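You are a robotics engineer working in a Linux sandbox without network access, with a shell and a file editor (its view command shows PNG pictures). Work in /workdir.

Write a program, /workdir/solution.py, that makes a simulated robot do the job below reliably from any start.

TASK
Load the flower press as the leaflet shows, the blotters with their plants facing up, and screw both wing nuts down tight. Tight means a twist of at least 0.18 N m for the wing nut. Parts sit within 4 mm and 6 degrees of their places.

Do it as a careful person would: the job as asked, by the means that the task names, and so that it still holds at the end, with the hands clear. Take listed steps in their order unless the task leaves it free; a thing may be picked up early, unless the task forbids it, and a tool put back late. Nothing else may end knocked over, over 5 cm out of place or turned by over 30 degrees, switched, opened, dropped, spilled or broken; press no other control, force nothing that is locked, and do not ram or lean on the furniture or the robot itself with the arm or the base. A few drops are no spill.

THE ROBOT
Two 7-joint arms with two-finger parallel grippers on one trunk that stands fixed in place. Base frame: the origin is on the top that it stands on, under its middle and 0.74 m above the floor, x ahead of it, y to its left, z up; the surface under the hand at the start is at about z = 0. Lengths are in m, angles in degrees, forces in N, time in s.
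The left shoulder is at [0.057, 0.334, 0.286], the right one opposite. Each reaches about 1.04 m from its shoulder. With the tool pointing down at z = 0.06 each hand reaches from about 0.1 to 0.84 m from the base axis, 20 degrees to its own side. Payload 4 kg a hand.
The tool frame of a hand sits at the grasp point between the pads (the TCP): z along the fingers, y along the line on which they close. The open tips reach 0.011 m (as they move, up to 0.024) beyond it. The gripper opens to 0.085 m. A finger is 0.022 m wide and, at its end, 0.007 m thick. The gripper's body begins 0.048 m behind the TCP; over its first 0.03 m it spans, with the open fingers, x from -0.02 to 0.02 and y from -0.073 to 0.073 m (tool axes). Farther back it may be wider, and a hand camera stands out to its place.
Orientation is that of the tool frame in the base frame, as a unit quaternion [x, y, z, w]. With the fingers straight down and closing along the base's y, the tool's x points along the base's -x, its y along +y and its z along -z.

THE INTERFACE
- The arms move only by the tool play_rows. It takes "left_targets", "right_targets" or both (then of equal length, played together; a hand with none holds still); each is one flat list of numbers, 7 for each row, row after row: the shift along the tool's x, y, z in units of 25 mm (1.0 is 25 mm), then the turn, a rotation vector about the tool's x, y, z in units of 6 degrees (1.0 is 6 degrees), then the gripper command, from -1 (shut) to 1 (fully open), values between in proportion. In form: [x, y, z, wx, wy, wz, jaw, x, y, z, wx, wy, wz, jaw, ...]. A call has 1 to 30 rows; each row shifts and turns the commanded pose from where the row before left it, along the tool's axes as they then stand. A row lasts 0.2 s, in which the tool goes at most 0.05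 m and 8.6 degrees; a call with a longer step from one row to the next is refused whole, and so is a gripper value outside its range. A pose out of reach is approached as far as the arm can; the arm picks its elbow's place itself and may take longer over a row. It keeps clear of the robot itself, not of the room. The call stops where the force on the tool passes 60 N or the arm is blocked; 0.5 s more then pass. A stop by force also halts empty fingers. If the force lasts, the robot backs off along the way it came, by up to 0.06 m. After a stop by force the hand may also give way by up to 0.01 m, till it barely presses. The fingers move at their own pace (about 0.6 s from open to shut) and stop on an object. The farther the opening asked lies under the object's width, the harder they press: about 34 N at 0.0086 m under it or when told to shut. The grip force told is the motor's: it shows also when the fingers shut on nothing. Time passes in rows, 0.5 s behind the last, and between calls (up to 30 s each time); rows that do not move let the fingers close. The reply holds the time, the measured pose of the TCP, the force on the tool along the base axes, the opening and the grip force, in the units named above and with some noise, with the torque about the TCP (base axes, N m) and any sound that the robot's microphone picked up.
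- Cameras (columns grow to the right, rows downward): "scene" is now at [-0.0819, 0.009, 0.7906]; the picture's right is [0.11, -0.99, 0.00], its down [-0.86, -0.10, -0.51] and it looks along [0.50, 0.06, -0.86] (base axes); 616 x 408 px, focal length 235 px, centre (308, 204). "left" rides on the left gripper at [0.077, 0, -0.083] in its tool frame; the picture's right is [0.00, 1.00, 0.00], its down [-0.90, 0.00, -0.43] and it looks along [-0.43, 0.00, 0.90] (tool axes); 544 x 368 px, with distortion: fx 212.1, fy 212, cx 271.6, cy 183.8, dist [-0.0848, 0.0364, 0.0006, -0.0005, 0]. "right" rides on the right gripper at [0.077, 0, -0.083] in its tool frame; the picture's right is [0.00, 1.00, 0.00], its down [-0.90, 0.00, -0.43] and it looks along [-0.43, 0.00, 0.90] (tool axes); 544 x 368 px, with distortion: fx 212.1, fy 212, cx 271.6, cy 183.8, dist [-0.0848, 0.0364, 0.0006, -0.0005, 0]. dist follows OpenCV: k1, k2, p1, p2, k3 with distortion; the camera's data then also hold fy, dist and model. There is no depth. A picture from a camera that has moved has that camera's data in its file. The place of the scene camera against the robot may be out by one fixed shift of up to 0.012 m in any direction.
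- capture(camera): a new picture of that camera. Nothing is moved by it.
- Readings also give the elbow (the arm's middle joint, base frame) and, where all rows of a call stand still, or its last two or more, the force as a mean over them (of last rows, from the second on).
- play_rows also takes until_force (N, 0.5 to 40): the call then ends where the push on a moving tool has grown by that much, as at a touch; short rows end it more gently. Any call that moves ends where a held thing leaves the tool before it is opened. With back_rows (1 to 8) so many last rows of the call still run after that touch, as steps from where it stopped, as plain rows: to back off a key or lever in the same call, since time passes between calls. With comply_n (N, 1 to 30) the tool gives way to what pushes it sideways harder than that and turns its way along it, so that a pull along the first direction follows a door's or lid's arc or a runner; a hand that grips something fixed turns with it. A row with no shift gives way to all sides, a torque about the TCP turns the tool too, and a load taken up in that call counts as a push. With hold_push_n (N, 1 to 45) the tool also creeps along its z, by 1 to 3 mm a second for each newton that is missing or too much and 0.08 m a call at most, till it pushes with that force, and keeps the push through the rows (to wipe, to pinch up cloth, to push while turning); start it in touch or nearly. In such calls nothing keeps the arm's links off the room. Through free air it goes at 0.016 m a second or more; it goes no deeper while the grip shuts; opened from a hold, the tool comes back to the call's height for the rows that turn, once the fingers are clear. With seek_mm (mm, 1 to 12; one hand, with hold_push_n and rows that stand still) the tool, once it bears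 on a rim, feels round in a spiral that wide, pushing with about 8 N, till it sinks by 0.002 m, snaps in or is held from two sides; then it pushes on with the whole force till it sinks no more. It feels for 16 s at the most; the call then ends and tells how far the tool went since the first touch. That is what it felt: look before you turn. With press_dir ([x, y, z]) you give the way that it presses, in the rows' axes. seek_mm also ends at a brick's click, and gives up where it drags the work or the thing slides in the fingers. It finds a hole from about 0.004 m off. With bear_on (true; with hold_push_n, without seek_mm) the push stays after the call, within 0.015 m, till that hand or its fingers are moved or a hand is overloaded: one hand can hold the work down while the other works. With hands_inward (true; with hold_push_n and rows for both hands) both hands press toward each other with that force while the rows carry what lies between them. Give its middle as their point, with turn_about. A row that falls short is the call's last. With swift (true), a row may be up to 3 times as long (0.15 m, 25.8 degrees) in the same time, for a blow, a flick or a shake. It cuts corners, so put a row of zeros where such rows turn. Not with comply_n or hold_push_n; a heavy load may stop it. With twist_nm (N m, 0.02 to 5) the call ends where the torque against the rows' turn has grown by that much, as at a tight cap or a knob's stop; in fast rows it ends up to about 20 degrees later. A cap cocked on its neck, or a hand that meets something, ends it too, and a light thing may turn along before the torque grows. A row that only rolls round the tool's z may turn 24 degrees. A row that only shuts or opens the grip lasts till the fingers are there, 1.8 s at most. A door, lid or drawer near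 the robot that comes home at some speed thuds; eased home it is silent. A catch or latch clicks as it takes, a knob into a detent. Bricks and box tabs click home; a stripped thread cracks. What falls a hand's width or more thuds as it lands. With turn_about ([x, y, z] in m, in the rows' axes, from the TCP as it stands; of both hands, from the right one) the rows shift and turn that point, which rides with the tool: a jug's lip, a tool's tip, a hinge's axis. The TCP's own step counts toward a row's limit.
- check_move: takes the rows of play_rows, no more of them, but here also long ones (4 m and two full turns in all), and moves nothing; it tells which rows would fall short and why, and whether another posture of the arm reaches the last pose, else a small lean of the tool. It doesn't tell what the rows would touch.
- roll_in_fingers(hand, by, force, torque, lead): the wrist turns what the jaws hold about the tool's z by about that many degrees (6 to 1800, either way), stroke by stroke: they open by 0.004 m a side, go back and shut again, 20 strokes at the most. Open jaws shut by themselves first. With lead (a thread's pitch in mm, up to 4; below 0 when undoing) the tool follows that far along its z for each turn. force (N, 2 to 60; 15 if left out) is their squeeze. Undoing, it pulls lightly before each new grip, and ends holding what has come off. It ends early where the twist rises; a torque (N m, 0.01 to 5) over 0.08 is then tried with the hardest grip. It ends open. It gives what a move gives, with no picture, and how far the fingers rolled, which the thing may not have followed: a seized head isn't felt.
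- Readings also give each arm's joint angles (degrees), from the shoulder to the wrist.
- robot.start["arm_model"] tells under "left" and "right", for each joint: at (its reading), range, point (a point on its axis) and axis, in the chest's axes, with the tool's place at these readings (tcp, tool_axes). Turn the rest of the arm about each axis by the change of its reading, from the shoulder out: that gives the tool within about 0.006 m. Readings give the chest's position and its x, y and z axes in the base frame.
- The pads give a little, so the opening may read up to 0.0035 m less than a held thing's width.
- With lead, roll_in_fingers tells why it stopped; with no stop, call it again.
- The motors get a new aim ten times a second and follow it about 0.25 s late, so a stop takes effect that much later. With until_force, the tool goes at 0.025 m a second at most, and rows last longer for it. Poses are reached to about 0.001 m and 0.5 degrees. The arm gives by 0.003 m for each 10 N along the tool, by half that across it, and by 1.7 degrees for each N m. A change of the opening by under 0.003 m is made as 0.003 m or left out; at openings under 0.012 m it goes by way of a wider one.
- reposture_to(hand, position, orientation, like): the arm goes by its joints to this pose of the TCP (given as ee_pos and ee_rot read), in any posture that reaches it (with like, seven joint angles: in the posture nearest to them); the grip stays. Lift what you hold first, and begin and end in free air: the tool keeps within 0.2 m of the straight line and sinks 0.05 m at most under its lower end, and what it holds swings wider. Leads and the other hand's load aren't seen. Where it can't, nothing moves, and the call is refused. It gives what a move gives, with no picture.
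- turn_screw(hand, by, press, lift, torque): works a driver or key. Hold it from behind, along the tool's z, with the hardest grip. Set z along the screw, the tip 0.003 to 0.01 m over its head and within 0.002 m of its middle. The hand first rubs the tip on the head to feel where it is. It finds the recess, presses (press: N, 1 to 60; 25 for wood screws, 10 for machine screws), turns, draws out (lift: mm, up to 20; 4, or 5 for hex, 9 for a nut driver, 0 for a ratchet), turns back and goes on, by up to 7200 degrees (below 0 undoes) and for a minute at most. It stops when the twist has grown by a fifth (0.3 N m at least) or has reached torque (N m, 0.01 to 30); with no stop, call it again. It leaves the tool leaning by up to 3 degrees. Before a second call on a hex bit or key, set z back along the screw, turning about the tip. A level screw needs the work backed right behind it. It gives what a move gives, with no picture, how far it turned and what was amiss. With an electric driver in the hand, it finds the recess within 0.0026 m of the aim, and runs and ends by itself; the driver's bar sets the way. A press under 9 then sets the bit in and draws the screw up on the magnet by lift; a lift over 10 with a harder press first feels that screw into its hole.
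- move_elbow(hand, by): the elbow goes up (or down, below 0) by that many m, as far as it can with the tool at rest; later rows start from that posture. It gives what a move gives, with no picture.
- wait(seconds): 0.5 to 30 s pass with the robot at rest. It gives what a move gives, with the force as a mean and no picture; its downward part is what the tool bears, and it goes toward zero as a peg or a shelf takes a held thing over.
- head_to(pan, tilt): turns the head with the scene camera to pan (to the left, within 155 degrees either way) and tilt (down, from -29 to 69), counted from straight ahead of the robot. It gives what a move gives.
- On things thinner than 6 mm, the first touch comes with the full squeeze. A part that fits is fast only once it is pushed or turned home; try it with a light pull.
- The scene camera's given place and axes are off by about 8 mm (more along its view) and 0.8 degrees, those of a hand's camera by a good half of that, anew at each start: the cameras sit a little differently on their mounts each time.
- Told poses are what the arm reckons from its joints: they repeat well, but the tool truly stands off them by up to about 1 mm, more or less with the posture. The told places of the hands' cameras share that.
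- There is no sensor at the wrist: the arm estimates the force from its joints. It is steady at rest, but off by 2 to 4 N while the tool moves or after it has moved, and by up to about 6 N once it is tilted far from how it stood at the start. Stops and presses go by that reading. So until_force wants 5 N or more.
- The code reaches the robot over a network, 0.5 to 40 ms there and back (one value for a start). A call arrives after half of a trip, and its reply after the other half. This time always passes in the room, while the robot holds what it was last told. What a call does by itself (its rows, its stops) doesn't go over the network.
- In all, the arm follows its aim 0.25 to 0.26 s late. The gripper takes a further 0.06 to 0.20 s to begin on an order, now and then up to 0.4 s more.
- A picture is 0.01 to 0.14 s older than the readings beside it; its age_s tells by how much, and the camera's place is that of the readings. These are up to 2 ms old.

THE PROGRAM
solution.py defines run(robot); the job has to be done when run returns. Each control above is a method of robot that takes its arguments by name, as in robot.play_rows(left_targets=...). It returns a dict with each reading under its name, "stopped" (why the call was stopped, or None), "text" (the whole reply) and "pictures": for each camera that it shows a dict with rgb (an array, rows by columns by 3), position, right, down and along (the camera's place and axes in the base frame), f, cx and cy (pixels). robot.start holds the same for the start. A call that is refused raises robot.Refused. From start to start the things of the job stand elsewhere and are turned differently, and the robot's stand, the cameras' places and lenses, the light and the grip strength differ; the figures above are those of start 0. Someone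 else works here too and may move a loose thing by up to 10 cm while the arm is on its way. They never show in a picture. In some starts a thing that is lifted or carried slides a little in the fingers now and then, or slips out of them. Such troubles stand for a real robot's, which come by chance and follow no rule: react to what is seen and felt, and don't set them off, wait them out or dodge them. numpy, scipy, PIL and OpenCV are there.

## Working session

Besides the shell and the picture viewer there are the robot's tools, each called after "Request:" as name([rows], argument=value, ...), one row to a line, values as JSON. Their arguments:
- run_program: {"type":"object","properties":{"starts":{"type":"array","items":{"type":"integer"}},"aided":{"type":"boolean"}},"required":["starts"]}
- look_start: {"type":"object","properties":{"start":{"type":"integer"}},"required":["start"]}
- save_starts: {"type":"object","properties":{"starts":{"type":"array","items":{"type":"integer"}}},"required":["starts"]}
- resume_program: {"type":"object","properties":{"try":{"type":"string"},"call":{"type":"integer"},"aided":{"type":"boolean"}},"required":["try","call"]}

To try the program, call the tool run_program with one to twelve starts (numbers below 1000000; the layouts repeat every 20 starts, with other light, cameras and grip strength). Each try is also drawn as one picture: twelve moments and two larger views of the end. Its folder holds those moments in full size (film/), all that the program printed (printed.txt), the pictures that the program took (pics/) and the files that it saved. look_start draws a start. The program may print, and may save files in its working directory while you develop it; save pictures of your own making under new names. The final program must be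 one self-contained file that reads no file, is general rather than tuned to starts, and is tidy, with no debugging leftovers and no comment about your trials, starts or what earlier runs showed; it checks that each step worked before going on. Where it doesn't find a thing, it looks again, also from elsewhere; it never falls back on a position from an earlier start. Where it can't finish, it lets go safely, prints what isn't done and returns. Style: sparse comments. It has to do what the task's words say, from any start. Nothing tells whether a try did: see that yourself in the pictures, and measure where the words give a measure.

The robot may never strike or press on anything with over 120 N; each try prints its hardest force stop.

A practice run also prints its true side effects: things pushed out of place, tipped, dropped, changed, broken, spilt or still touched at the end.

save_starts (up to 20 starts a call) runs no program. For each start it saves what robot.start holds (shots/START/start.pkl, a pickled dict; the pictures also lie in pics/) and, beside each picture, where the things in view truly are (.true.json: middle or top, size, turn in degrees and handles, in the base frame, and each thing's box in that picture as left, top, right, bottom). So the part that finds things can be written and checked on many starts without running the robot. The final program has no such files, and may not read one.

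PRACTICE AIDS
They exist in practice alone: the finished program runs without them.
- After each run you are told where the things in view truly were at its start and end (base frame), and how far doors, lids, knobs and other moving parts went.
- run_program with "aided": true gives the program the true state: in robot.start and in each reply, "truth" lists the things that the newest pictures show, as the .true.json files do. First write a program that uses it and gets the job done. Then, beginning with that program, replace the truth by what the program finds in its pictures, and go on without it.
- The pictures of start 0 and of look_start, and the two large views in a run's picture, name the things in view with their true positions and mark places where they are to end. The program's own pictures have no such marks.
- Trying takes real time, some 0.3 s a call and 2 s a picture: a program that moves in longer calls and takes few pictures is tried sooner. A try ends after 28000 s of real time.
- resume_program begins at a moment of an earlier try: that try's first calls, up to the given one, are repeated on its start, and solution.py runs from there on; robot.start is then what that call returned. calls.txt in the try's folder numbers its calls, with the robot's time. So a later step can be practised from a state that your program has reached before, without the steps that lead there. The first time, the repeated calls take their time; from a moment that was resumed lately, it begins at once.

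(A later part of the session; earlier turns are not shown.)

Request:
run_program(starts=[1010,1011,1012,1013,1014,1015,1016,1017,1018,1019])

```text
start 1010: the program ran to its end; ended at 936 s after 588 calls; force stops 0; side effects: none; picture: runs/037_start1010/film.png
truly, at the start (base frame, m): corrugated card middle [0.189, 0.721, 0.016], turned -97.0 degrees; daisy blotter middle [0.24, 0.199, 0.016], turned -83.0 degrees; corrugated card middle [0.329, 0.21, 0.016], turned -83.0 degrees; fern blotter middle [0.278, 0.71, 0.016], turned -97.0 degrees; corrugated card middle [0.15, 0.187, 0.016], turned -83.0 degrees; press top board middle [0.446, 0.727, 0.016], turned 166.0 degrees; wing nut middle [0.224, 0.33, 0.009], turned 17.0 degrees; wing nut middle [0.125, 0.563, 0.009], turned 165.0 degrees; sheet rest middle [0.278, 0.71, 0.007], turned -97.0 degrees; round mold tube middle [0.35, -0.02, 0.038], turned -90.0 degrees; six-sided mold tube middle [0.245, 0.02, 0.038], turned -98.0 degrees; square mold tube middle [0.255, -0.065, 0.038], turned -78.0 degrees; sheet rest middle [0.24, 0.199, 0.007], turned -83.0 degrees; ark mast middle [0.05, 1.075, 0.068], turned -90.0 degrees; press bottom board middle [0.28, 0.46, 0.032], turned -90.0 degrees; mast stand middle [0.05, 1.075, 0.011], turned -90.0 degrees
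truly, at the end (base frame, m): corrugated card middle [0.281, 0.459, 0.033], turned -91.0 degrees; daisy blotter middle [0.279, 0.459, 0.022], turned 89.0 degrees; corrugated card middle [0.281, 0.459, 0.019], turned 89.0 degrees; fern blotter middle [0.279, 0.459, 0.029], turned -91.0 degrees; corrugated card middle [0.28, 0.459, 0.026], turned 89.0 degrees; press top board middle [0.281, 0.458, 0.041], turned -90.0 degrees; wing nut middle [0.28, 0.529, 0.056], turned -55.0 degrees; wing nut middle [0.28, 0.389, 0.056], turned 135.0 degrees; sheet rest middle [0.278, 0.71, 0.007], turned -97.0 degrees; press bottom board middle [0.28, 0.459, 0.032], turned -90.0 degrees
The press is loaded and both wing nuts are tight.

start 1011: the program ran to its end; ended at 1977 s after 1365 calls; force stops 0; side effects: none; picture: runs/037_start1011/film.png
truly, at the start (base frame, m): corrugated card middle [0.179, 0.273, 0.016], turned -88.0 degrees; daisy blotter middle [0.151, -0.157, 0.016], turned -91.0 degrees; corrugated card middle [0.241, -0.158, 0.016], turned -91.0 degrees; fern blotter middle [0.269, 0.275, 0.016], turned -88.0 degrees; corrugated card middle [0.061, -0.155, 0.016], turned -91.0 degrees; press top board middle [0.359, 0.278, 0.02], turned -88.0 degrees; wing nut middle [0.051, 0.163, 0.009], turned 108.0 degrees; wing nut middle [0.166, 0.068, 0.009], turned 2.0 degrees; flower press leaflet middle [0.538, 0.049, 0.133], turned -86.0 degrees; press bottom board middle [0.28, 0.06, 0.032], turned -90.0 degrees; grooved mullion middle [0.58, 0.701, 0.081], turned 90.0 degrees; sheet rest middle [0.269, 0.275, 0.007], turned -88.0 degrees; sheet rest middle [0.151, -0.157, 0.007], turned -91.0 degrees; six-sided mold tube middle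 [0.245, -0.38, 0.038], turned -98.0 degrees; round mold tube middle [0.35, -0.42, 0.038], turned -90.0 degrees
truly, at the end (base frame, m): corrugated card middle [0.28, 0.059, 0.033], turned -90.0 degrees; daisy blotter middle [0.281, 0.06, 0.022], turned -90.0 degrees; corrugated card middle [0.281, 0.061, 0.026], turned -90.0 degrees; fern blotter middle [0.28, 0.06, 0.029], turned -90.0 degrees; corrugated card middle [0.281, 0.062, 0.019], turned -90.0 degrees; press top board middle [0.28, 0.06, 0.041], turned -90.0 degrees; wing nut middle [0.28, -0.01, 0.056], turned -36.0 degrees; wing nut middle [0.099, 0.067, 0.006], turned 22.0 degrees; ark mast middle [0.05, 0.675, 0.068], turned -90.0 degrees; cabin roof middle [0.165, 0.73, 0.027], turned -90.0 degrees; mast stand middle [0.05, 0.675, 0.011], turned -90.0 degrees; wick bar middle [0.175, -0.675, 0.007], turned -87.0 degrees; purple peg doll middle [-0.08, 0.705, 0.027], turned 180.0 degrees; blue peg doll middle [-0.08, 0.785, 0.027], turned 180.0 degrees; ark leaflet middle [0.344, 0.85, 0.133], turned -90.0 degrees; wooden giraffe middle [-0.01, 0.918, 0.042], turned -88.0 degrees
Setback: stopped in row 8 (right hand): the held thing left the tool; the commanded pose is now the measured one
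Setback: no wing nut is to be seen within reach
Setback: no wing nut is to be seen within reach
Setback: no wing nut is to be seen within reach
Setback: no wing nut is to be seen within reach
Setback: no wing nut is to be seen within reach
Setback: no wing nut is to be seen within reach
Not done: screw down the second wing nut

start 1012: the program ran to its end; ended at 798 s after 613 calls; force stops 0; side effects: none; picture: runs/037_start1012/film.png
truly, at the start (base frame, m): corrugated card middle [0.241, 0.301, 0.016], turned -98.0 degrees; daisy blotter middle [0.299, -0.251, 0.016], turned -102.0 degrees; corrugated card middle [0.387, -0.27, 0.016], turned -102.0 degrees; fern blotter middle [0.33, 0.289, 0.016], turned -98.0 degrees; corrugated card middle [0.211, -0.233, 0.016], turned -102.0 degrees; press top board middle [0.168, 0.035, 0.006], turned -131.0 degrees; wing nut middle [0.441, 0.06, 0.009], turned 11.0 degrees; wing nut middle [0.149, 0.208, 0.009], turned -146.0 degrees; press bottom board middle [0.33, 0.01, 0.032], turned -90.0 degrees; round mold tube middle [0.4, -0.47, 0.038], turned -90.0 degrees; flower press leaflet middle [0.582, 0.007, 0.133], turned -89.0 degrees; sheet rest middle [0.299, -0.251, 0.007], turned -102.0 degrees; six-sided mold tube middle [0.295, -0.43, 0.038], turned -98.0 degrees; sheet rest middle [0.33, 0.289, 0.007], turned -98.0 degrees; square mold tube middle [0.305, -0.515, 0.038], turned -78.0 degrees
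truly, at the end (base frame, m): corrugated card middle [0.331, 0.009, 0.026], turned -90.0 degrees; daisy blotter middle [0.331, 0.01, 0.022], turned -90.0 degrees; corrugated card middle [0.331, 0.009, 0.019], turned -90.0 degrees; fern blotter middle [0.33, 0.01, 0.029], turned -90.0 degrees; corrugated card middle [0.332, 0.011, 0.033], turned -90.0 degrees; press top board middle [0.092, 0.039, 0.006], turned -133.0 degrees; wing nut middle [0.441, 0.06, 0.009], turned 11.0 degrees; wing nut middle [0.149, 0.208, 0.009], turned -146.0 degrees; mast stand middle [0.1, 0.625, 0.011], turned -90.0 degrees; cabin roof middle [0.215, 0.68, 0.027], turned -90.0 degrees; purple peg doll middle [-0.03, 0.655, 0.027], turned 180.0 degrees; wick bar middle [0.225, -0.725, 0.007], turned -87.0 degrees; ark leaflet middle [0.394, 0.8, 0.133], turned -90.0 degrees; square mold tube middle [0.305, -0.515, 0.038], turned -78.0 degrees; six-sided mold tube middle [0.295, -0.43, 0.038], turned -98.0 degrees
Setback: the top board sits badly in the fingers
Setback: the top board sits badly in the fingers
Setback: the top board sits badly in the fingers
Setback: the top board sits badly in the fingers
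Setback: the top board sits badly in the fingers
Setback: the top board sits badly in the fingers
Not done: lay the top board (layer 6); screw down the first wing nut; screw down the second wing nut

start 1013: the program ran to its end; ended at 1007 s after 638 calls; force stops 0; side effects: none; picture: runs/037_start1013/film.png
truly, at the start (base frame, m): corrugated card middle [0.547, 0.406, 0.016], turned -123.0 degrees; daisy blotter middle [0.252, -0.008, 0.016], turned -142.0 degrees; corrugated card middle [0.307, -0.079, 0.016], turned -142.0 degrees; fern blotter middle [0.622, 0.356, 0.016], turned -123.0 degrees; corrugated card middle [0.197, 0.063, 0.016], turned -142.0 degrees; press top board middle [0.508, 0.11, 0.006], turned -119.0 degrees; wing nut middle [0.415, -0.013, 0.009], turned -146.0 degrees; wing nut middle [0.15, 0.239, 0.009], turned 9.0 degrees; sheet rest middle [0.622, 0.356, 0.007], turned -123.0 degrees; flower press leaflet middle [0.604, -0.024, 0.133], turned -135.0 degrees; sheet rest middle [0.252, -0.008, 0.007], turned -142.0 degrees; ark mast middle [0.689, 0.76, 0.068], turned -135.0 degrees; press bottom board middle [0.417, 0.163, 0.032], turned -135.0 degrees; mast stand middle [0.689, 0.76, 0.011], turned -135.0 degrees; round mold tube middle [0.127, -0.226, 0.038], turned -135.0 degrees; six-sided mold tube middle [0.081, -0.124, 0.038], turned -143.0 degrees
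truly, at the end (base frame, m): daisy blotter middle [0.417, 0.162, 0.022], turned -136.0 degrees; fern blotter middle [0.416, 0.162, 0.029], turned -135.0 degrees; corrugated card middle [0.417, 0.162, 0.026], turned -136.0 degrees; press top board middle [0.417, 0.162, 0.041], turned -135.0 degrees; wing nut middle [0.367, 0.113, 0.056], turned 133.0 degrees; wing nut middle [0.467, 0.212, 0.056], turned -44.0 degrees; candle mold leaflet middle [0.098, -0.529, 0.133], turned -135.0 degrees; wick pin middle [-0.173, -0.527, 0.052], turned -135.0 degrees
Setback: the wing nut does not go onto the bolt
The press is loaded and both wing nuts are tight.

start 1014: the program ran to its end; ended at 899 s after 575 calls; force stops 0; side effects: none; picture: runs/037_start1014/film.png
truly, at the start (base frame, m): corrugated card middle [0.585, 0.502, 0.016], turned -111.0 degrees; daisy blotter middle [0.306, 0.109, 0.016], turned -129.0 degrees; corrugated card middle [0.375, 0.052, 0.016], turned -129.0 degrees; fern blotter middle [0.669, 0.47, 0.016], turned -111.0 degrees; corrugated card middle [0.236, 0.166, 0.016], turned -129.0 degrees; press top board middle [0.389, 0.538, 0.006], turned 81.0 degrees; wing nut middle [0.347, 0.336, 0.009], turned -78.0 degrees; wing nut middle [0.55, 0.142, 0.009], turned 139.0 degrees; sheet rest middle [0.306, 0.109, 0.007], turned -129.0 degrees; sheet rest middle [0.669, 0.47, 0.007], turned -111.0 degrees; six-sided mold tube middle [0.187, -0.018, 0.038], turned -143.0 degrees; flower press leaflet middle [0.645, 0.019, 0.133], turned -136.0 degrees; round mold tube middle [0.233, -0.12, 0.038], turned -135.0 degrees; press bottom board middle [0.523, 0.269, 0.032], turned -135.0 degrees; square mold tube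 middle [0.134, -0.085, 0.038], turned -123.0 degrees
truly, at the end (base frame, m): corrugated card middle [0.522, 0.267, 0.033], turned -135.0 degrees; daisy blotter middle [0.522, 0.268, 0.022], turned 45.0 degrees; corrugated card middle [0.522, 0.268, 0.019], turned 45.0 degrees; fern blotter middle [0.522, 0.268, 0.029], turned -135.0 degrees; corrugated card middle [0.522, 0.268, 0.026], turned -135.0 degrees; press top board middle [0.523, 0.267, 0.041], turned 44.0 degrees; wing nut middle [0.473, 0.219, 0.056], turned -82.0 degrees; wing nut middle [0.573, 0.318, 0.056], turned 83.0 degrees; candle mold leaflet middle [0.204, -0.423, 0.133], turned -135.0 degrees; wick pin middle [-0.067, -0.421, 0.052], turned -135.0 degrees
The press is loaded and both wing nuts are tight.

start 1015: the program ran to its end; ended at 949 s after 592 calls; force stops 0; side effects: none; picture: runs/037_start1015/film.png
truly, at the start (base frame, m): corrugated card middle [0.264, 0.697, 0.016], turned -101.0 degrees; daisy blotter middle [0.205, 0.168, 0.016], turned -92.0 degrees; corrugated card middle [0.295, 0.164, 0.016], turned -92.0 degrees; fern blotter middle [0.352, 0.68, 0.016], turned -101.0 degrees; corrugated card middle [0.115, 0.171, 0.016], turned -92.0 degrees; press top board middle [0.441, 0.662, 0.02], turned -101.0 degrees; wing nut middle [0.377, 0.439, 0.009], turned -83.0 degrees; wing nut middle [0.407, 0.374, 0.009], turned -100.0 degrees; round mold tube middle [0.35, -0.07, 0.038], turned -90.0 degrees; six-sided mold tube middle [0.245, -0.03, 0.038], turned -98.0 degrees; square mold tube middle [0.255, -0.115, 0.038], turned -78.0 degrees; sheet rest middle [0.352, 0.68, 0.007], turned -101.0 degrees; sheet rest middle [0.205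, 0.168, 0.007], turned -92.0 degrees; ark mast middle [0.05, 1.025, 0.068], turned -90.0 degrees; flower press leaflet middle [0.54, 0.34, 0.133], turned -88.0 degrees; cabin roof middle [0.165, 1.08, 0.027], turned -90.0 degrees
truly, at the end (base frame, m): corrugated card middle [0.282, 0.41, 0.033], turned -90.0 degrees; daisy blotter middle [0.281, 0.409, 0.022], turned 90.0 degrees; corrugated card middle [0.28, 0.41, 0.019], turned 90.0 degrees; fern blotter middle [0.28, 0.41, 0.029], turned -90.0 degrees; corrugated card middle [0.281, 0.409, 0.026], turned 90.0 degrees; press top board middle [0.281, 0.41, 0.041], turned -90.0 degrees; wing nut middle [0.28, 0.34, 0.056], turned 105.0 degrees; wing nut middle [0.28, 0.48, 0.056], turned 127.0 degrees; sheet rest middle [0.352, 0.68, 0.007], turned -101.0 degrees; ark mast middle [0.05, 1.025, 0.068], turned -90.0 degrees; wick pin middle [0.35, -0.495, 0.052], turned -90.0 degrees
The press is loaded and both wing nuts are tight.

start 1016: the program ran to its end; ended at 910 s after 594 calls; force stops 0; side effects: none; picture: runs/037_start1016/film.png
truly, at the start (base frame, m): corrugated card middle [0.586, 0.51, 0.016], turned -117.0 degrees; daisy blotter middle [0.333, 0.09, 0.016], turned -129.0 degrees; corrugated card middle [0.403, 0.033, 0.016], turned -129.0 degrees; fern blotter middle [0.666, 0.469, 0.016], turned -117.0 degrees; corrugated card middle [0.263, 0.146, 0.016], turned -129.0 degrees; press top board middle [0.548, 0.626, 0.006], turned -140.0 degrees; wing nut middle [0.387, 0.313, 0.009], turned -163.0 degrees; wing nut middle [0.507, 0.121, 0.009], turned 67.0 degrees; sheet rest middle [0.333, 0.09, 0.007], turned -129.0 degrees; six-sided mold tube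 middle [0.187, -0.018, 0.038], turned -143.0 degrees; round mold tube middle [0.233, -0.12, 0.038], turned -135.0 degrees; square mold tube middle [0.134, -0.085, 0.038], turned -123.0 degrees; sheet rest middle [0.666, 0.469, 0.007], turned -117.0 degrees; press bottom board middle [0.523, 0.269, 0.032], turned -135.0 degrees; flower press leaflet middle [0.703, 0.099, 0.133], turned -134.0 degrees
truly, at the end (base frame, m): daisy blotter middle [0.525, 0.269, 0.022], turned 45.0 degrees; corrugated card middle [0.524, 0.269, 0.019], turned 45.0 degrees; fern blotter middle [0.525, 0.269, 0.029], turned -135.0 degrees; press top board middle [0.525, 0.27, 0.041], turned -136.0 degrees; wing nut middle [0.474, 0.22, 0.056], turned 97.0 degrees; wing nut middle [0.573, 0.318, 0.056], turned 89.0 degrees; candle mold leaflet middle [0.204, -0.423, 0.133], turned -135.0 degrees; wick pin middle [-0.067, -0.421, 0.052], turned -135.0 degrees
The press is loaded and both wing nuts are tight.

start 1017: the program ran to its end; ended at 1051 s after 664 calls; force stops 0; side effects: none; picture: runs/037_start1017/film.png
truly, at the start (base frame, m): corrugated card middle [0.198, 0.298, 0.016], turned -98.0 degrees; daisy blotter middle [0.302, -0.248, 0.016], turned -75.0 degrees; corrugated card middle [0.39, -0.225, 0.016], turned -75.0 degrees; fern blotter middle [0.287, 0.285, 0.016], turned -98.0 degrees; corrugated card middle [0.215, -0.271, 0.016], turned -75.0 degrees; press top board middle [0.377, 0.273, 0.02], turned -98.0 degrees; wing nut middle [0.43, 0.073, 0.009], turned -93.0 degrees; wing nut middle [0.212, 0.089, 0.009], turned -173.0 degrees; flower press leaflet middle [0.588, -0.035, 0.133], turned -87.0 degrees; sheet rest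 middle [0.302, -0.248, 0.007], turned -75.0 degrees; press bottom board middle [0.33, 0.01, 0.032], turned -90.0 degrees; six-sided mold tube middle [0.295, -0.43, 0.038], turned -98.0 degrees; sheet rest middle [0.287, 0.285, 0.007], turned -98.0 degrees; round mold tube middle [0.4, -0.47, 0.038], turned -90.0 degrees; square mold tube middle [0.305, -0.515, 0.038], turned -78.0 degrees
truly, at the end (base frame, m): corrugated card middle [0.33, 0.01, 0.033], turned -90.0 degrees; daisy blotter middle [0.33, 0.01, 0.022], turned -90.0 degrees; fern blotter middle [0.331, 0.012, 0.029], turned -91.0 degrees; corrugated card middle [0.33, 0.012, 0.026], turned -90.0 degrees; press top board middle [0.33, 0.011, 0.041], turned -90.0 degrees; wing nut middle [0.33, -0.06, 0.056], turned 125.0 degrees; wing nut middle [0.33, 0.08, 0.056], turned 155.0 degrees; mast stand middle [0.1, 0.625, 0.011], turned -90.0 degrees; cabin roof middle [0.215, 0.68, 0.027], turned -90.0 degrees; purple peg doll middle [-0.03, 0.655, 0.027], turned 180.0 degrees; blue peg doll middle [-0.03, 0.735, 0.027], turned 180.0 degrees; wick bar middle [0.225, -0.725, 0.007], turned -87.0 degrees; ark leaflet middle [0.394, 0.8, 0.133], turned -90.0 degrees; square mold tube middle [0.305, -0.515, 0.038], turned -78.0 degrees; six-sided mold tube middle [0.295, -0.43, 0.038], turned -98.0 degrees
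The press is loaded and both wing nuts are tight.

start 1018: the program ran to its end; ended at 957 s after 608 calls; force stops 0; side effects: none; picture: runs/037_start1018/film.png
truly, at the start (base frame, m): corrugated card middle [0.223, 0.303, 0.016], turned -101.0 degrees; daisy blotter middle [0.334, -0.251, 0.016], turned -91.0 degrees; corrugated card middle [0.424, -0.253, 0.016], turned -91.0 degrees; fern blotter middle [0.311, 0.285, 0.016], turned -101.0 degrees; corrugated card middle [0.244, -0.249, 0.016], turned -91.0 degrees; press top board middle [0.451, 0.318, 0.017], turned 152.0 degrees; wing nut middle [0.464, -0.034, 0.009], turned 72.0 degrees; wing nut middle [0.179, -0.096, 0.009], turned 2.0 degrees; flower press leaflet middle [0.598, -0.017, 0.133], turned -89.0 degrees; sheet rest middle [0.334, -0.251, 0.007], turned -91.0 degrees; press bottom board middle [0.33, 0.01, 0.032], turned -90.0 degrees; round mold tube middle [0.4, -0.47, 0.038], turned -90.0 degrees; six-sided mold tube middle [0.295, -0.43, 0.038], turned -98.0 degrees; sheet rest middle [0.311, 0.285, 0.007], turned -101.0 degrees; square mold tube middle [0.305, -0.515, 0.038], turned -78.0 degrees
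truly, at the end (base frame, m): corrugated card middle [0.33, 0.011, 0.026], turned -91.0 degrees; daisy blotter middle [0.33, 0.01, 0.022], turned -91.0 degrees; fern blotter middle [0.329, 0.01, 0.029], turned -91.0 degrees; corrugated card middle [0.33, 0.012, 0.033], turned -91.0 degrees; press top board middle [0.33, 0.012, 0.041], turned 89.0 degrees; wing nut middle [0.33, -0.06, 0.056], turned 66.0 degrees; wing nut middle [0.33, 0.08, 0.056], turned -101.0 degrees; mast stand middle [0.1, 0.625, 0.011], turned -90.0 degrees; cabin roof middle [0.215, 0.68, 0.027], turned -90.0 degrees; purple peg doll middle [-0.03, 0.655, 0.027], turned 180.0 degrees; blue peg doll middle [-0.03, 0.735, 0.027], turned 180.0 degrees; wick bar middle [0.225, -0.725, 0.007], turned -87.0 degrees; ark leaflet middle [0.394, 0.8, 0.133], turned -90.0 degrees; square mold tube middle [0.305, -0.515, 0.038], turned -78.0 degrees; six-sided mold tube middle [0.295, -0.43, 0.038], turned -98.0 degrees
The press is loaded and both wing nuts are tight.

start 1019: the program ran to its end; ended at 1178 s after 750 calls; force stops 0; side effects: none; picture: runs/037_start1019/film.png
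truly, at the start (base frame, m): corrugated card middle [0.198, 0.246, 0.016], turned -87.0 degrees; daisy blotter middle [0.272, -0.242, 0.016], turned -111.0 degrees; corrugated card middle [0.356, -0.274, 0.016], turned -111.0 degrees; fern blotter middle [0.288, 0.251, 0.016], turned -87.0 degrees; corrugated card middle [0.188, -0.209, 0.016], turned -111.0 degrees; press top board middle [0.411, 0.233, 0.02], turned -79.0 degrees; wing nut middle [0.446, 0.109, 0.009], turned -152.0 degrees; wing nut middle [0.428, -0.049, 0.009], turned 134.0 degrees; flower press leaflet middle [0.588, 0.004, 0.133], turned -89.0 degrees; sheet rest middle [0.272, -0.242, 0.007], turned -111.0 degrees; sheet rest middle [0.288, 0.251, 0.007], turned -87.0 degrees; press bottom board middle [0.33, 0.01, 0.032], turned -90.0 degrees; six-sided mold tube middle [0.295, -0.43, 0.038], turned -98.0 degrees; round mold tube middle [0.4, -0.47, 0.038], turned -90.0 degrees
truly, at the end (base frame, m): corrugated card middle [0.331, 0.011, 0.026], turned -90.0 degrees; daisy blotter middle [0.331, 0.011, 0.022], turned -90.0 degrees; corrugated card middle [0.33, 0.01, 0.019], turned -90.0 degrees; fern blotter middle [0.33, 0.011, 0.029], turned -89.0 degrees; corrugated card middle [0.331, 0.012, 0.033], turned -90.0 degrees; press top board middle [0.331, 0.012, 0.041], turned -90.0 degrees; wing nut middle [0.33, -0.06, 0.056], turned 51.0 degrees; wing nut middle [0.33, 0.08, 0.056], turned 84.0 degrees; mast stand middle [0.1, 0.625, 0.011], turned -90.0 degrees; cabin roof middle [0.215, 0.68, 0.027], turned -90.0 degrees; purple peg doll middle [-0.03, 0.655, 0.027], turned 180.0 degrees; blue peg doll middle [-0.03, 0.735, 0.027], turned 180.0 degrees; wick bar middle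 [0.225, -0.725, 0.007], turned -87.0 degrees; ark leaflet middle [0.394, 0.8, 0.133], turned -90.0 degrees; square mold tube middle [0.305, -0.515, 0.038], turned -78.0 degrees; six-sided mold tube middle [0.295, -0.43, 0.038], turned -98.0 degrees
Setback: the fern blotter slipped out of the fingers
Setback: the top board slipped out of the fingers
Setback: stopped in row 8 (left hand): the held thing left the tool; the commanded pose is now the measured one
The press is loaded and both wing nuts are tight.
```

View /workdir/runs/037_start1011/film.png

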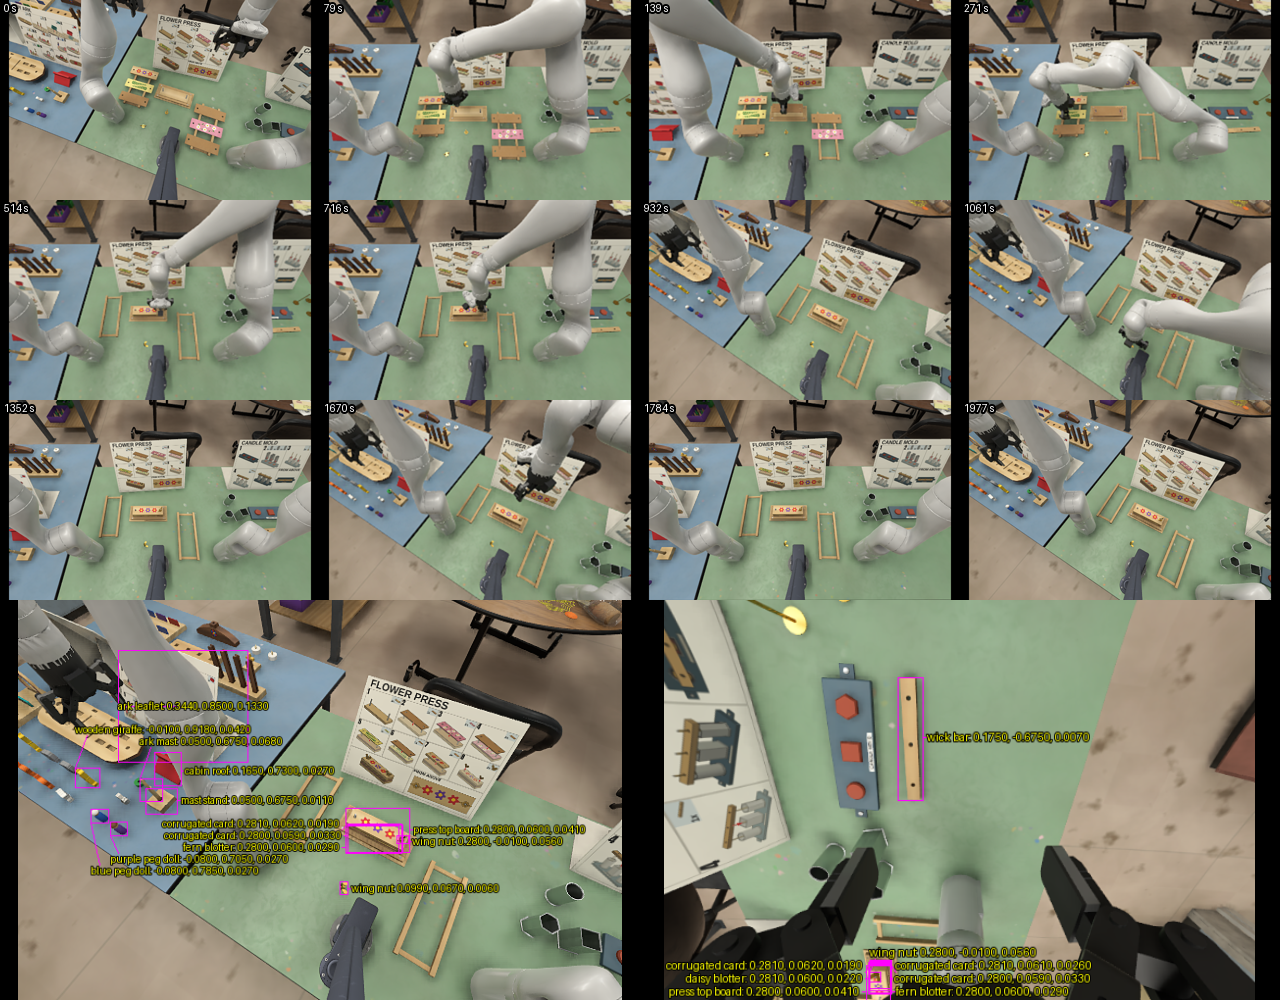

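View /workdir/runs/037_start1012/film.png

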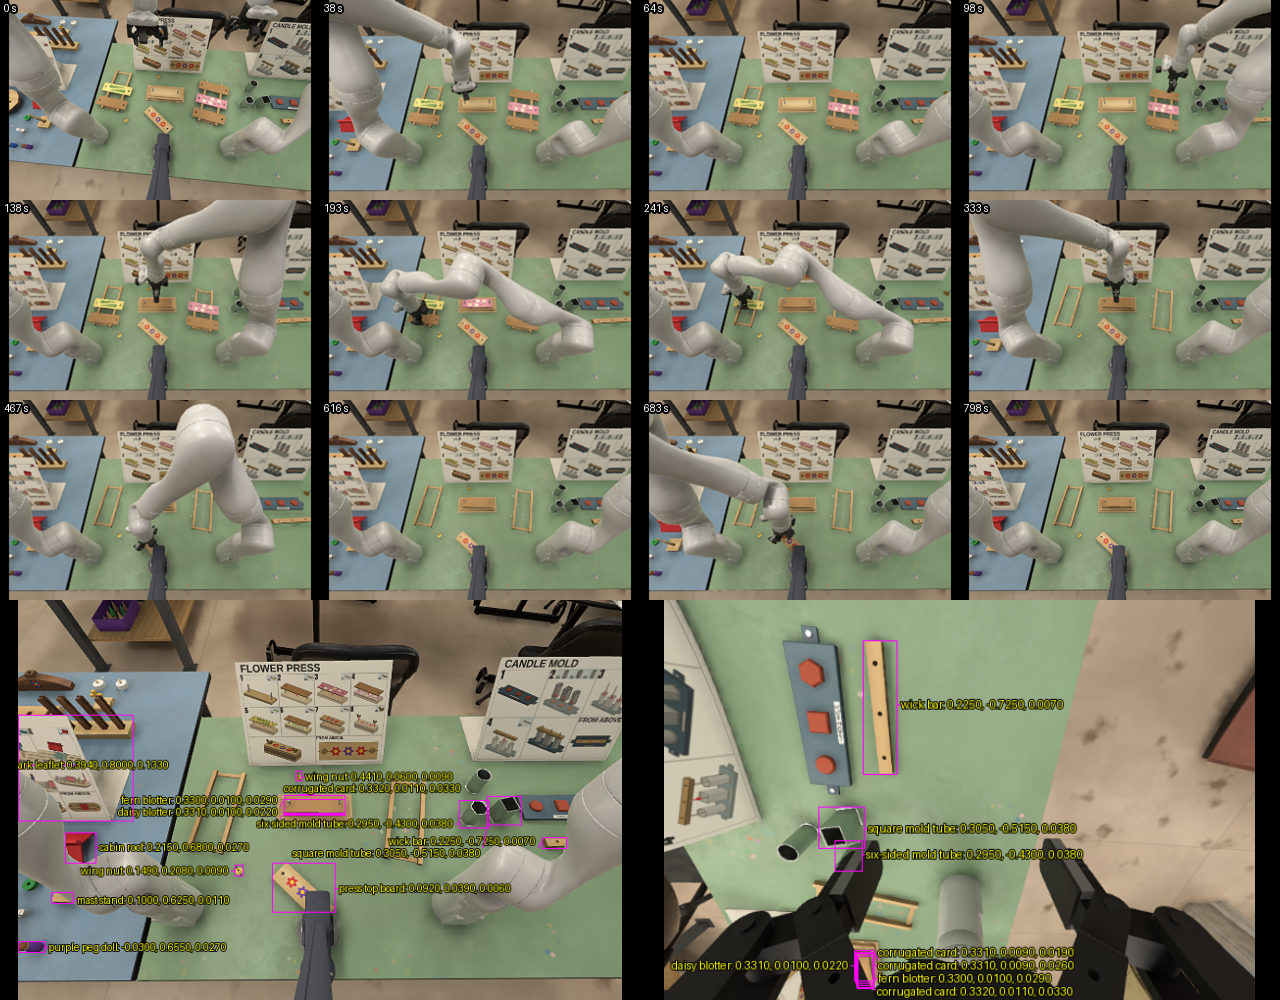

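```bash
cd /workdir/dev; ls; cat build.sh; cat dbg.py; cat L S T; cat ed.py; sed -n 330,386p ../solution.py
```

```text
L
S
T
a.png
b.png
base0.py
base1.py
build.sh
cal.pkl
chaos.py
col.py
collect.py
common.py
dbg.py
e1.py
e2.py
e3.py
e4.py
e5.py
e6.py
e7.py
e8.py
ed.py
fake.py
gaps.py
kin0.py
meas.py
mknut.sh
mont.py
multi.py
nuttest.py
nuttest2.py
p1.py
p2.py
p2_old.py
p3.py
p3_old.py
p4.py
p4_old.py
reach.py
sc0.png
sc1.png
sc2.png
sc3.png
sc4.png
show.py
showdata.py
stats.py
t_ask.py
t_bolt.py
t_cal.py
t_crowd.py
t_dims.py
t_exp.py
t_fit.py
t_hole.py
t_hue.py
t_leaf.py
t_light.py
t_nut.py
t_sc2.py
t_sc3.py
t_scan.py
t_seat.py
t_top.py
t_top2.py
t_top3.py
t_top_collect.py
tab.py
zoom.py
#!/bin/bash
cd /workdir/dev; cat p1.py p2.py p3.py p4.py > ../solution.py
[ "$1" = final ] || cat dbg.py >> ../solution.py
cd /tmp && python3 -c "exec(open('/workdir/solution.py').read())" && wc -l /workdir/solution.py


# ================= development logging (not part of the final program)
import pickle as _pk, time as _time, traceback as _tb
np.set_printoptions(precision=2, suppress=True, linewidth=200)
_log = open('log.txt', 'w'); _S = dict(n=0, t=0, truth=[], pics=[])
def _six(p): return np.r_[place(p) * 1000, rotation_of(p)]
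def _L(*a): print('%6.1f' % _S['t'], *a, file=_log, flush=True)
def _pp(p): return None if p is None else '(%.1f %.1f %.1f yaw %.1f tilt %.1f)' % (*place(p) * 1000, bearing(p[:, 0]), tilt_of(p))
def _tp(p): return '(%.1f %.1f %.1f yaw %.1f lean %.1f)' % (*place(p) * 1000, swing_and_yaw(p)[1], 180 - tilt_of(p))
def _wrap(owner, name, before=None, after=None):
    g = owner is None; f = globals()[name] if g else getattr(owner, name)
    def w(*a, **k):
        if before: before(*a, **k)
        try: r = f(*a, **k)
        except Setback as e: _L('  SETBACK in', name, e); raise
        if after: after(r, *a, **k)
        return r
    globals().__setitem__(name, w) if g else setattr(owner, name, w)
class _Robot:
    def __init__(s, r): s.r = r; s.start = r.start; s.Refused = r.Refused
    def __getattr__(s, n):
        def f(**k):
            r = getattr(s.r, n)(**k); _S['n'] += 1; _S['t'] = r.get('t', _S['t'])
            if r.get('truth'): _S['truth'] = r['truth']
            if r.get('stopped') or (n != 'move_elbow' and 'out of reach' in r.get('text', '')) or 'fall short' in r.get('text', '') or any(w in r.get('text', '') for w in ('sound', 'thud', 'crack', 'hear')) or n == 'reposture_to':
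                _L('   call', _S['n'], n, r.get('stopped'), '|', ' '.join(l for l in r['text'].split('\n') if not l.startswith(('left_', 'right_', 'chest', 'head', 't:')))[:330])
            if n == 'capture': _S['last'] = r['pictures'][k['camera']]
            return r
        return f
def _saw(r, v, picture, mount=np.eye(4), table_colour=None, tool=None):
    v.number = len(_S['pics']); _S['pics'].append(dict(picture=picture, mount=mount, tool=tool, truth=_S['truth'], call=_S['n']))
def _near(p):
    T = [t for t in _S['truth'] if 'rest' not in t['name'] and 'bottom' not in t['name']]
    if p is None or not T: return ''
    t = min(T, key=lambda t: np.linalg.norm(t['centre'] - place(p))); return 'TRUE %s %s yaw %s tilt %s z %s' % (t['name'], t['centre'] , t['yaw'], t['tilt'], t['foot_top_z'])
_wrap(View, '__init__', after=_saw)
_wrap(Arm, 'look', after=lambda v, a: _L('  look', v.number, a.side, _tp(a.pose), 'gap', a.gap, 'j', a.read('joint angles'), 'call', _S['n'], _near(a.pose @ shift(z=0.018)) if a.opening == 0 and a.press is not None else ''))
_wrap(Arm, 'lower', after=lambda r, a, g, *k: _L('  lower', r, _tp(a.pose), 'miss', _six(inverse(g) @ a.pose), 'F', a.read('wrist_force')))
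_wrap(Arm, 'grip', after=lambda r, a, o: _S.get('quiet') or _L('  grip %.4f' % o, a.gap, a.read('gripper_force')))
_wrap(Arm, 'play', after=lambda r, a, p, **k: 'twist_nm' in k and _L('  stroke', r, 'roll %.0f z %.1f' % (a.roll(a.pose), a.pose[2, 3] * 1000), 'gap', a.gap, 'grip', a.read('gripper_force'), 'M', a.read('moment'), 'F', a.read('wrist_force'), 'j', a.read('joint angles')))
_wrap(None, 'locate', after=lambda r, v, k, *a: _L('  locate', k, _pp(r[0]), 'q %.2f' % r[1], _near(r[0])))
_wrap(None, 'fit', after=lambda r, v, s, p, *a, **k: (_S.__setitem__('fit', (r, v, s, p)), s is SHAPES['press'] and _S.__setitem__('pq', round(r[1], 2))))
_wrap(Job, 'calibrate', after=lambda r, j, a: _L('calibrated', a.side, _S.get('pq'), _pp(a.press), _six(a.mount), 'leaflet', _pp(j.room.leaflet)))
_wrap(Job, 'choose', after=lambda c, j, k, p, *a: _L('  choose', c.arm.side, 'for', _pp(p), 'grasp', _tp(c.source), 'roll %.0f' % c.arm.roll(c.source), 'give roll %.0f' % c.arm.roll(c.target @ c.hold.tool), 'cost %.1f' % c.hold.cost))
_wrap(Job, 'reseat', before=lambda j: _S.__setitem__('seat', j.carry.seat), after=lambda r, j: _L('  reseat', _six(inverse(_S['seat']) @ j.carry.seat), _near(j.carry.arm.pose @ j.carry.seat)))
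_wrap(None, 'shows', after=lambda r, v, k, d, *a: _L('  shows', r, 'q %.2f' % _S['fit'][0][1], _six(inverse(d) @ _S['fit'][0][0])))
_wrap(Job, 'grasp', after=lambda r, j, c, p: _L('  grasp', c.kind, r, 'q %.2f' % _S['fit'][0][1], _six(inverse(p) @ _S['fit'][0][0])))
_wrap(View, 'share', after=lambda r, *a: _S.__setitem__('share', r))
_wrap(Job, 'nut_height', after=lambda r, *a: _L('  nut_height %.1f q %.2f' % (r * 1000, _S['fit'][0][1])))
_wrap(View, 'finger_middle', after=lambda r, v: _L('  middle %.2f' % (r * 1000)))
_wrap(Job, 'on_top', after=lambda r, j, k: _L('  on_top', k, r, 'q %.2f' % _S['fit'][0][1]))
_wrap(Job, 'attempt', before=lambda j, s, *w: _L('STEP', *w, 'call', _S['n']))
_wrap(Job, 'spot_nut_on_press', after=lambda r, j: _L('  spot_nuts', j.wings, _pp(j.astray), [(t['centre'], t['yaw'], t['tilt']) for t in _S['truth'] if t['name'] == 'wing nut']))
_wrap(Job, 'set_down', before=lambda j: _L('  set_down', _pp(j.carry.target)))
_wrap(Job, 'back_off', before=lambda j: _L('BACK OFF'))
for _n in ('lay', 'screw', 'take'): _wrap(Job, _n)
_run = run
def run(robot):
    try: _run(_Robot(robot))
    except Exception: _L(_tb.format_exc()); print(_tb.format_exc()[-900:])
    _pk.dump(_S['pics'], open('views.pkl', 'wb')); print('t', _S['t'], 'calls', _S['n'], 'pics', len(_S['pics']))
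#!/bin/bash
# L run pattern [width]
grep -hE "$2" /workdir/runs/$1/log.txt | sed -E 's/ j \[[^]]*\]//; s/corrugated |press top //; s/ +/ /g' | cut -c1-${3:-190}
#!/bin/bash
# S run t0 t1 [width]
awk -v a=$2 -v b=$3 '$1>=a && $1<=b' /workdir/runs/$1/log.txt | sed -E 's/corrugated |press top //; s/ +/ /g; s/the force on the tool changed by as much.*/FORCE/; s/the torque grew by.*/TWIST/' | ( [ -z "$J" ] && sed -E 's/ j \[[^]]*\]//' || cat ) | cut -c1-${4:-200}
#!/usr/bin/env python3
# T prefix : per try, the last stroke of each nut, failed checks and retries
import sys,glob,re
for d in sorted(glob.glob(f'/workdir/runs/{sys.argv[1]}*/log.txt')):
    L=open(d).read().split('\n'); out=[]; last=None
    for l in L:
        if ' stroke ' in l: last=l
        if 'nut_height' in l and 'SETBACK' not in l and last:
            out.append('Mz %s z %s'%(re.search(r'M \[[^,]*, [^,]*, ([^\]]*)\]',last)[1],l.split()[2])); last=None
    c=lambda p:sum(bool(re.search(p,l)) for l in L)
    print(d.split('/')[-2],'; '.join(out),'| grasp-',c('grasp .* False'),'lower-',c('lower False'),'shows-',c('shows False'),'locate-',c('locate .* None'),'left',c('left the tool'),'setb',c('BACK OFF'),'thud',c('thud'))
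def sub(f,a,b,n=1):
    f='/workdir/dev/'+f; s=open(f).read(); assert s.count(a)>=1,('missing',a[:70]); assert n==0 or s.count(a)==n,('count',s.count(a),a[:70]); open(f,'w').write(s.replace(a,b))
def between(f,a,b,new):
    f='/workdir/dev/'+f; s=open(f).read(); i=s.index(a); j=s.index(b,i+1) if b else len(s); open(f,'w').write(s[:i]+new+s[j:])
        pixels = self.project(apply(pose, stencil))
        score = sum((sample(self.like(patch.colours), pixels) * patch.kernel(stencil)).sum()
                    for patch in SHAPES[kind].pattern if patch.near < 0)
        hues = sample(self.logs, self.project(apply(pose, stencil * (0.5, 0.2, 0)))) @ (1, -1, 0)
        return score > 0.52 - self.allowance and (kind == 'card' or hues.std() > 0.03)

    def share(self, colours, points):
        return sample(self.like(colours), self.project(points).reshape(1, -1, 2)).mean()

    def clutter(self, points):
        """The share of these points that are seen against something other than bare table."""
        return self.share('card wood pink yellow red brass cream', points)

    def finger_middle(self):
        """How far to the side of the tool's axis the slit between the shut fingers is seen."""
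        across = np.linspace(-0.003, 0.003, 121)
        lines = [[(0.011, y, z) for y in across] for z in np.arange(0.005, 0.02, 0.001)]
        shade = sample(self.logs[..., 1], self.project(apply(self.tool, lines))).mean(axis=0)
        return np.average(across, weights=shade <= (shade.min() + np.median(shade)) / 2)

    def outline(self, pose, parts):
        """Points on the silhouette of the parts, with their outward normals in the picture."""
        hulls = [ConvexHull(self.slopes(apply(pose, part)) * self.focal, qhull_options='QJ') for part in parts]
        points, normals = [], []
        for part, hull in zip(parts, hulls):
            order = np.r_[hull.vertices, hull.vertices[0]]
            sides = np.diff(hull.points[order], axis=0)
            lengths = np.linalg.norm(sides, axis=1, keepdims=True)
            run = np.r_[0, np.cumsum(lengths)]
            count = int(np.clip(run[-1] / 2.5, 14, 240))
            index = np.interp((np.arange(count) + 0.5) / count * run[-1], run, np.arange(len(run)))
            side = index.astype(int)
            points.append(part[order[side]] + (index - side)[:, None] * np.diff(part[order], axis=0)[side])
            normals.append(sides[side, ::-1] * (1, -1) / lengths[side])
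        points, normals = np.vstack(points), np.vstack(normals)
        shown = sample(self.hidden, self.project(apply(pose, points))[None], 1)[0] == 0
        flat = self.slopes(apply(pose, points)) * self.focal
        for hull in hulls:
            shown &= (flat @ hull.equations[:, :2].T + hull.equations[:, 2]).max(axis=1) > -0.1
        return points[shown], normals[shown]

    def edges(self, pose, parts, reach, colours=None):
        """Where the outline truly runs: at the border of the colours, or else at the sharpest edge."""
        points, normals = self.outline(pose, parts)
        if not len(points):
            return points, normals, normals, 0
        pixels = self.project(apply(pose, points))
        steps = np.arange(-reach - 3, reach + 3.1, 0.5)
        lines = pixels[:, None] + steps[:, None] * normals[:, None]
        if colours:
            kernel = np.array([[1, 2, 3, 3, 2, 0, -2, -3, -3, -2, -1]]) / 11
            strength = cv2.filter2D(sample(self.like(colours), lines), -1, kernel) / 0.3
        else:
            profile = sample(self.rgb, lines)
            strength = np.linalg.norm(np.gradient(profile, axis=1), axis=2) / 2.5
        strength = strength[:, 6:-6] * (sample(self.hidden, lines, 1)[:, 6:-6] == 0)
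        peak = np.argmax(strength * (1 - 0.4 * (steps[6:-6] / reach) ** 2), axis=1).clip(1, strength.shape[1] - 2)
```

```bash
cd /workdir/dev; cp ../solution.py final_v1.py; ./build.sh; cat fake.py multi.py mont.py | head -120
```

```text
1362 /workdir/solution.py
from common import *
exec(open('/workdir/dev/p3.py').read()+open('/workdir/dev/p4.py').read())
import re
P=lambda x,y,z,a:shift(x/1e3,y/1e3,z/1e3)@turn(z=a)
def job_of(run):
    class R: start=pickle.load(open(f"/workdir/shots/{int(run.split('start')[1])%20}/start.pkl",'rb'))
    j=Job(R); j.use=lambda a:None; Arm.can_reach=lambda *a:True
    for l in open(f'/workdir/runs/{run}/log.txt'):
        if 'calibrated' in l:
            m=re.findall(r'\((\S+) (\S+) (\S+) yaw (\S+)',l)
            if len(m)==2: j.arms['right' in l].press=j.room.press=P(*map(float,m[0])); j.room.leaflet=P(*map(float,m[1]))
    return j
from common import *
cols=int(sys.argv[1]); sc=float(sys.argv[2]); b=eval(sys.argv[3]); ims=[]; C={}
for a in sys.argv[4:]:
    if '_' in a: run=a; V=views(run); continue
    im=Image.fromarray(np.array(V[int(a)]['picture']['rgb']).astype('uint8')).crop(b); ImageDraw.Draw(im).text((2,2),run[-2:]+':'+a,fill=(255,0,0)); ims.append(im)
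mont(ims,'/tmp/m.png',cols,sc)
import sys,pickle,numpy as np
from PIL import Image
def load(f):
    if f.endswith('.pkl'):
        d=pickle.load(open(f,'rb')); return Image.fromarray(np.array(list(d['pictures'].values())[0]['rgb']).astype('uint8'))
    return Image.open(f).convert('RGB')
def mont(ims,out,cols=2,sc=1.0):
    w=int(max(i.width for i in ims)*sc);h=int(max(i.height for i in ims)*sc)
    M=Image.new('RGB',(w*cols,h*((len(ims)+cols-1)//cols)))
    for k,i in enumerate(ims): M.paste(i.resize((int(i.width*sc),int(i.height*sc)),Image.LANCZOS),(k%cols*w,k//cols*h))
    M.save(out)
if __name__=='__main__':
    mont([load(f) for f in sys.argv[4:]],sys.argv[1],int(sys.argv[2]),float(sys.argv[3]))
```

Request:
run_program(starts=[1011,1012,1013], aided=true)

```text
start 1011: the program ran to its end; ended at 1034 s after 638 calls; force stops 0; side effects: none; picture: runs/038_start1011/film.png
truly, at the start (base frame, m): corrugated card middle [0.179, 0.273, 0.016], turned -88.0 degrees; daisy blotter middle [0.151, -0.157, 0.016], turned -91.0 degrees; corrugated card middle [0.241, -0.158, 0.016], turned -91.0 degrees; fern blotter middle [0.269, 0.275, 0.016], turned -88.0 degrees; corrugated card middle [0.061, -0.155, 0.016], turned -91.0 degrees; press top board middle [0.359, 0.278, 0.02], turned -88.0 degrees; wing nut middle [0.051, 0.163, 0.009], turned 108.0 degrees; wing nut middle [0.166, 0.068, 0.009], turned 2.0 degrees; flower press leaflet middle [0.538, 0.049, 0.133], turned -86.0 degrees; press bottom board middle [0.28, 0.06, 0.032], turned -90.0 degrees; grooved mullion middle [0.58, 0.701, 0.081], turned 90.0 degrees; sheet rest middle [0.269, 0.275, 0.007], turned -88.0 degrees; sheet rest middle [0.151, -0.157, 0.007],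 turned -91.0 degrees; six-sided mold tube middle [0.245, -0.38, 0.038], turned -98.0 degrees; round mold tube middle [0.35, -0.42, 0.038], turned -90.0 degrees
truly, at the end (base frame, m): corrugated card middle [0.281, 0.059, 0.033], turned -90.0 degrees; daisy blotter middle [0.281, 0.059, 0.022], turned -90.0 degrees; corrugated card middle [0.281, 0.059, 0.026], turned -90.0 degrees; fern blotter middle [0.281, 0.059, 0.029], turned -90.0 degrees; corrugated card middle [0.281, 0.059, 0.019], turned -91.0 degrees; press top board middle [0.281, 0.059, 0.041], turned -90.0 degrees; wing nut middle [0.28, 0.13, 0.056], turned -37.0 degrees; wing nut middle [0.28, -0.01, 0.056], turned -18.0 degrees; ark mast middle [0.05, 0.675, 0.068], turned -90.0 degrees; cabin roof middle [0.165, 0.73, 0.027], turned -90.0 degrees; mast stand middle [0.05, 0.675, 0.011], turned -90.0 degrees; wick bar middle [0.175, -0.675, 0.007], turned -87.0 degrees; purple peg doll middle [-0.08, 0.705, 0.027], turned 180.0 degrees; blue peg doll middle [-0.08, 0.785, 0.027], turned 180.0 degrees; ark leaflet middle [0.344, 0.85, 0.133], turned -90.0 degrees; wooden giraffe middle [-0.01, 0.918, 0.042], turned -88.0 degrees
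The press is loaded and both wing nuts are tight.
t 1034.2 calls 638 pics 60

start 1012: the program ran to its end; ended at 995 s after 619 calls; force stops 0; side effects: none; picture: runs/038_start1012/film.png
truly, at the start (base frame, m): corrugated card middle [0.241, 0.301, 0.016], turned -98.0 degrees; daisy blotter middle [0.299, -0.251, 0.016], turned -102.0 degrees; corrugated card middle [0.387, -0.27, 0.016], turned -102.0 degrees; fern blotter middle [0.33, 0.289, 0.016], turned -98.0 degrees; corrugated card middle [0.211, -0.233, 0.016], turned -102.0 degrees; press top board middle [0.168, 0.035, 0.006], turned -131.0 degrees; wing nut middle [0.441, 0.06, 0.009], turned 11.0 degrees; wing nut middle [0.149, 0.208, 0.009], turned -146.0 degrees; press bottom board middle [0.33, 0.01, 0.032], turned -90.0 degrees; round mold tube middle [0.4, -0.47, 0.038], turned -90.0 degrees; flower press leaflet middle [0.582, 0.007, 0.133], turned -89.0 degrees; sheet rest middle [0.299, -0.251, 0.007], turned -102.0 degrees; six-sided mold tube middle [0.295, -0.43, 0.038], turned -98.0 degrees; sheet rest middle [0.33, 0.289, 0.007], turned -98.0 degrees; square mold tube middle [0.305, -0.515, 0.038], turned -78.0 degrees
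truly, at the end (base frame, m): corrugated card middle [0.331, 0.009, 0.033], turned -91.0 degrees; daisy blotter middle [0.33, 0.011, 0.022], turned -90.0 degrees; corrugated card middle [0.331, 0.01, 0.019], turned -91.0 degrees; fern blotter middle [0.332, 0.011, 0.029], turned -90.0 degrees; corrugated card middle [0.331, 0.011, 0.026], turned -90.0 degrees; press top board middle [0.331, 0.011, 0.041], turned -91.0 degrees; wing nut middle [0.33, 0.08, 0.056], turned -29.0 degrees; wing nut middle [0.33, -0.06, 0.056], turned 125.0 degrees; mast stand middle [0.1, 0.625, 0.011], turned -90.0 degrees; cabin roof middle [0.215, 0.68, 0.027], turned -90.0 degrees; purple peg doll middle [-0.03, 0.655, 0.027], turned 180.0 degrees; wick bar middle [0.225, -0.725, 0.007], turned -87.0 degrees; ark leaflet middle [0.394, 0.8, 0.133], turned -90.0 degrees; square mold tube middle [0.305, -0.515, 0.038], turned -78.0 degrees; six-sided mold tube middle [0.295, -0.43, 0.038], turned -98.0 degrees
The press is loaded and both wing nuts are tight.
t 995.0 calls 619 pics 55

start 1013: the program ran to its end; ended at 994 s after 624 calls; force stops 0; side effects: none; picture: runs/038_start1013/film.png
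truly, at the start (base frame, m): corrugated card middle [0.547, 0.406, 0.016], turned -123.0 degrees; daisy blotter middle [0.252, -0.008, 0.016], turned -142.0 degrees; corrugated card middle [0.307, -0.079, 0.016], turned -142.0 degrees; fern blotter middle [0.622, 0.356, 0.016], turned -123.0 degrees; corrugated card middle [0.197, 0.063, 0.016], turned -142.0 degrees; press top board middle [0.508, 0.11, 0.006], turned -119.0 degrees; wing nut middle [0.415, -0.013, 0.009], turned -146.0 degrees; wing nut middle [0.15, 0.239, 0.009], turned 9.0 degrees; sheet rest middle [0.622, 0.356, 0.007], turned -123.0 degrees; flower press leaflet middle [0.604, -0.024, 0.133], turned -135.0 degrees; sheet rest middle [0.252, -0.008, 0.007], turned -142.0 degrees; ark mast middle [0.689, 0.76, 0.068], turned -135.0 degrees; press bottom board middle [0.417, 0.163, 0.032], turned -135.0 degrees; mast stand middle [0.689, 0.76, 0.011], turned -135.0 degrees; round mold tube middle [0.127, -0.226, 0.038], turned -135.0 degrees; six-sided mold tube middle [0.081, -0.124, 0.038], turned -143.0 degrees
truly, at the end (base frame, m): corrugated card middle [0.417, 0.162, 0.033], turned -136.0 degrees; corrugated card middle [0.416, 0.163, 0.019], turned -136.0 degrees; corrugated card middle [0.418, 0.164, 0.026], turned -136.0 degrees; press top board middle [0.417, 0.163, 0.041], turned -136.0 degrees; wing nut middle [0.368, 0.114, 0.056], turned 135.0 degrees; wing nut middle [0.467, 0.212, 0.056], turned -35.0 degrees; candle mold leaflet middle [0.098, -0.529, 0.133], turned -135.0 degrees; wick pin middle [-0.173, -0.527, 0.052], turned -135.0 degrees
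The press is loaded and both wing nuts are tight.
t 994.4 calls 624 pics 56
```

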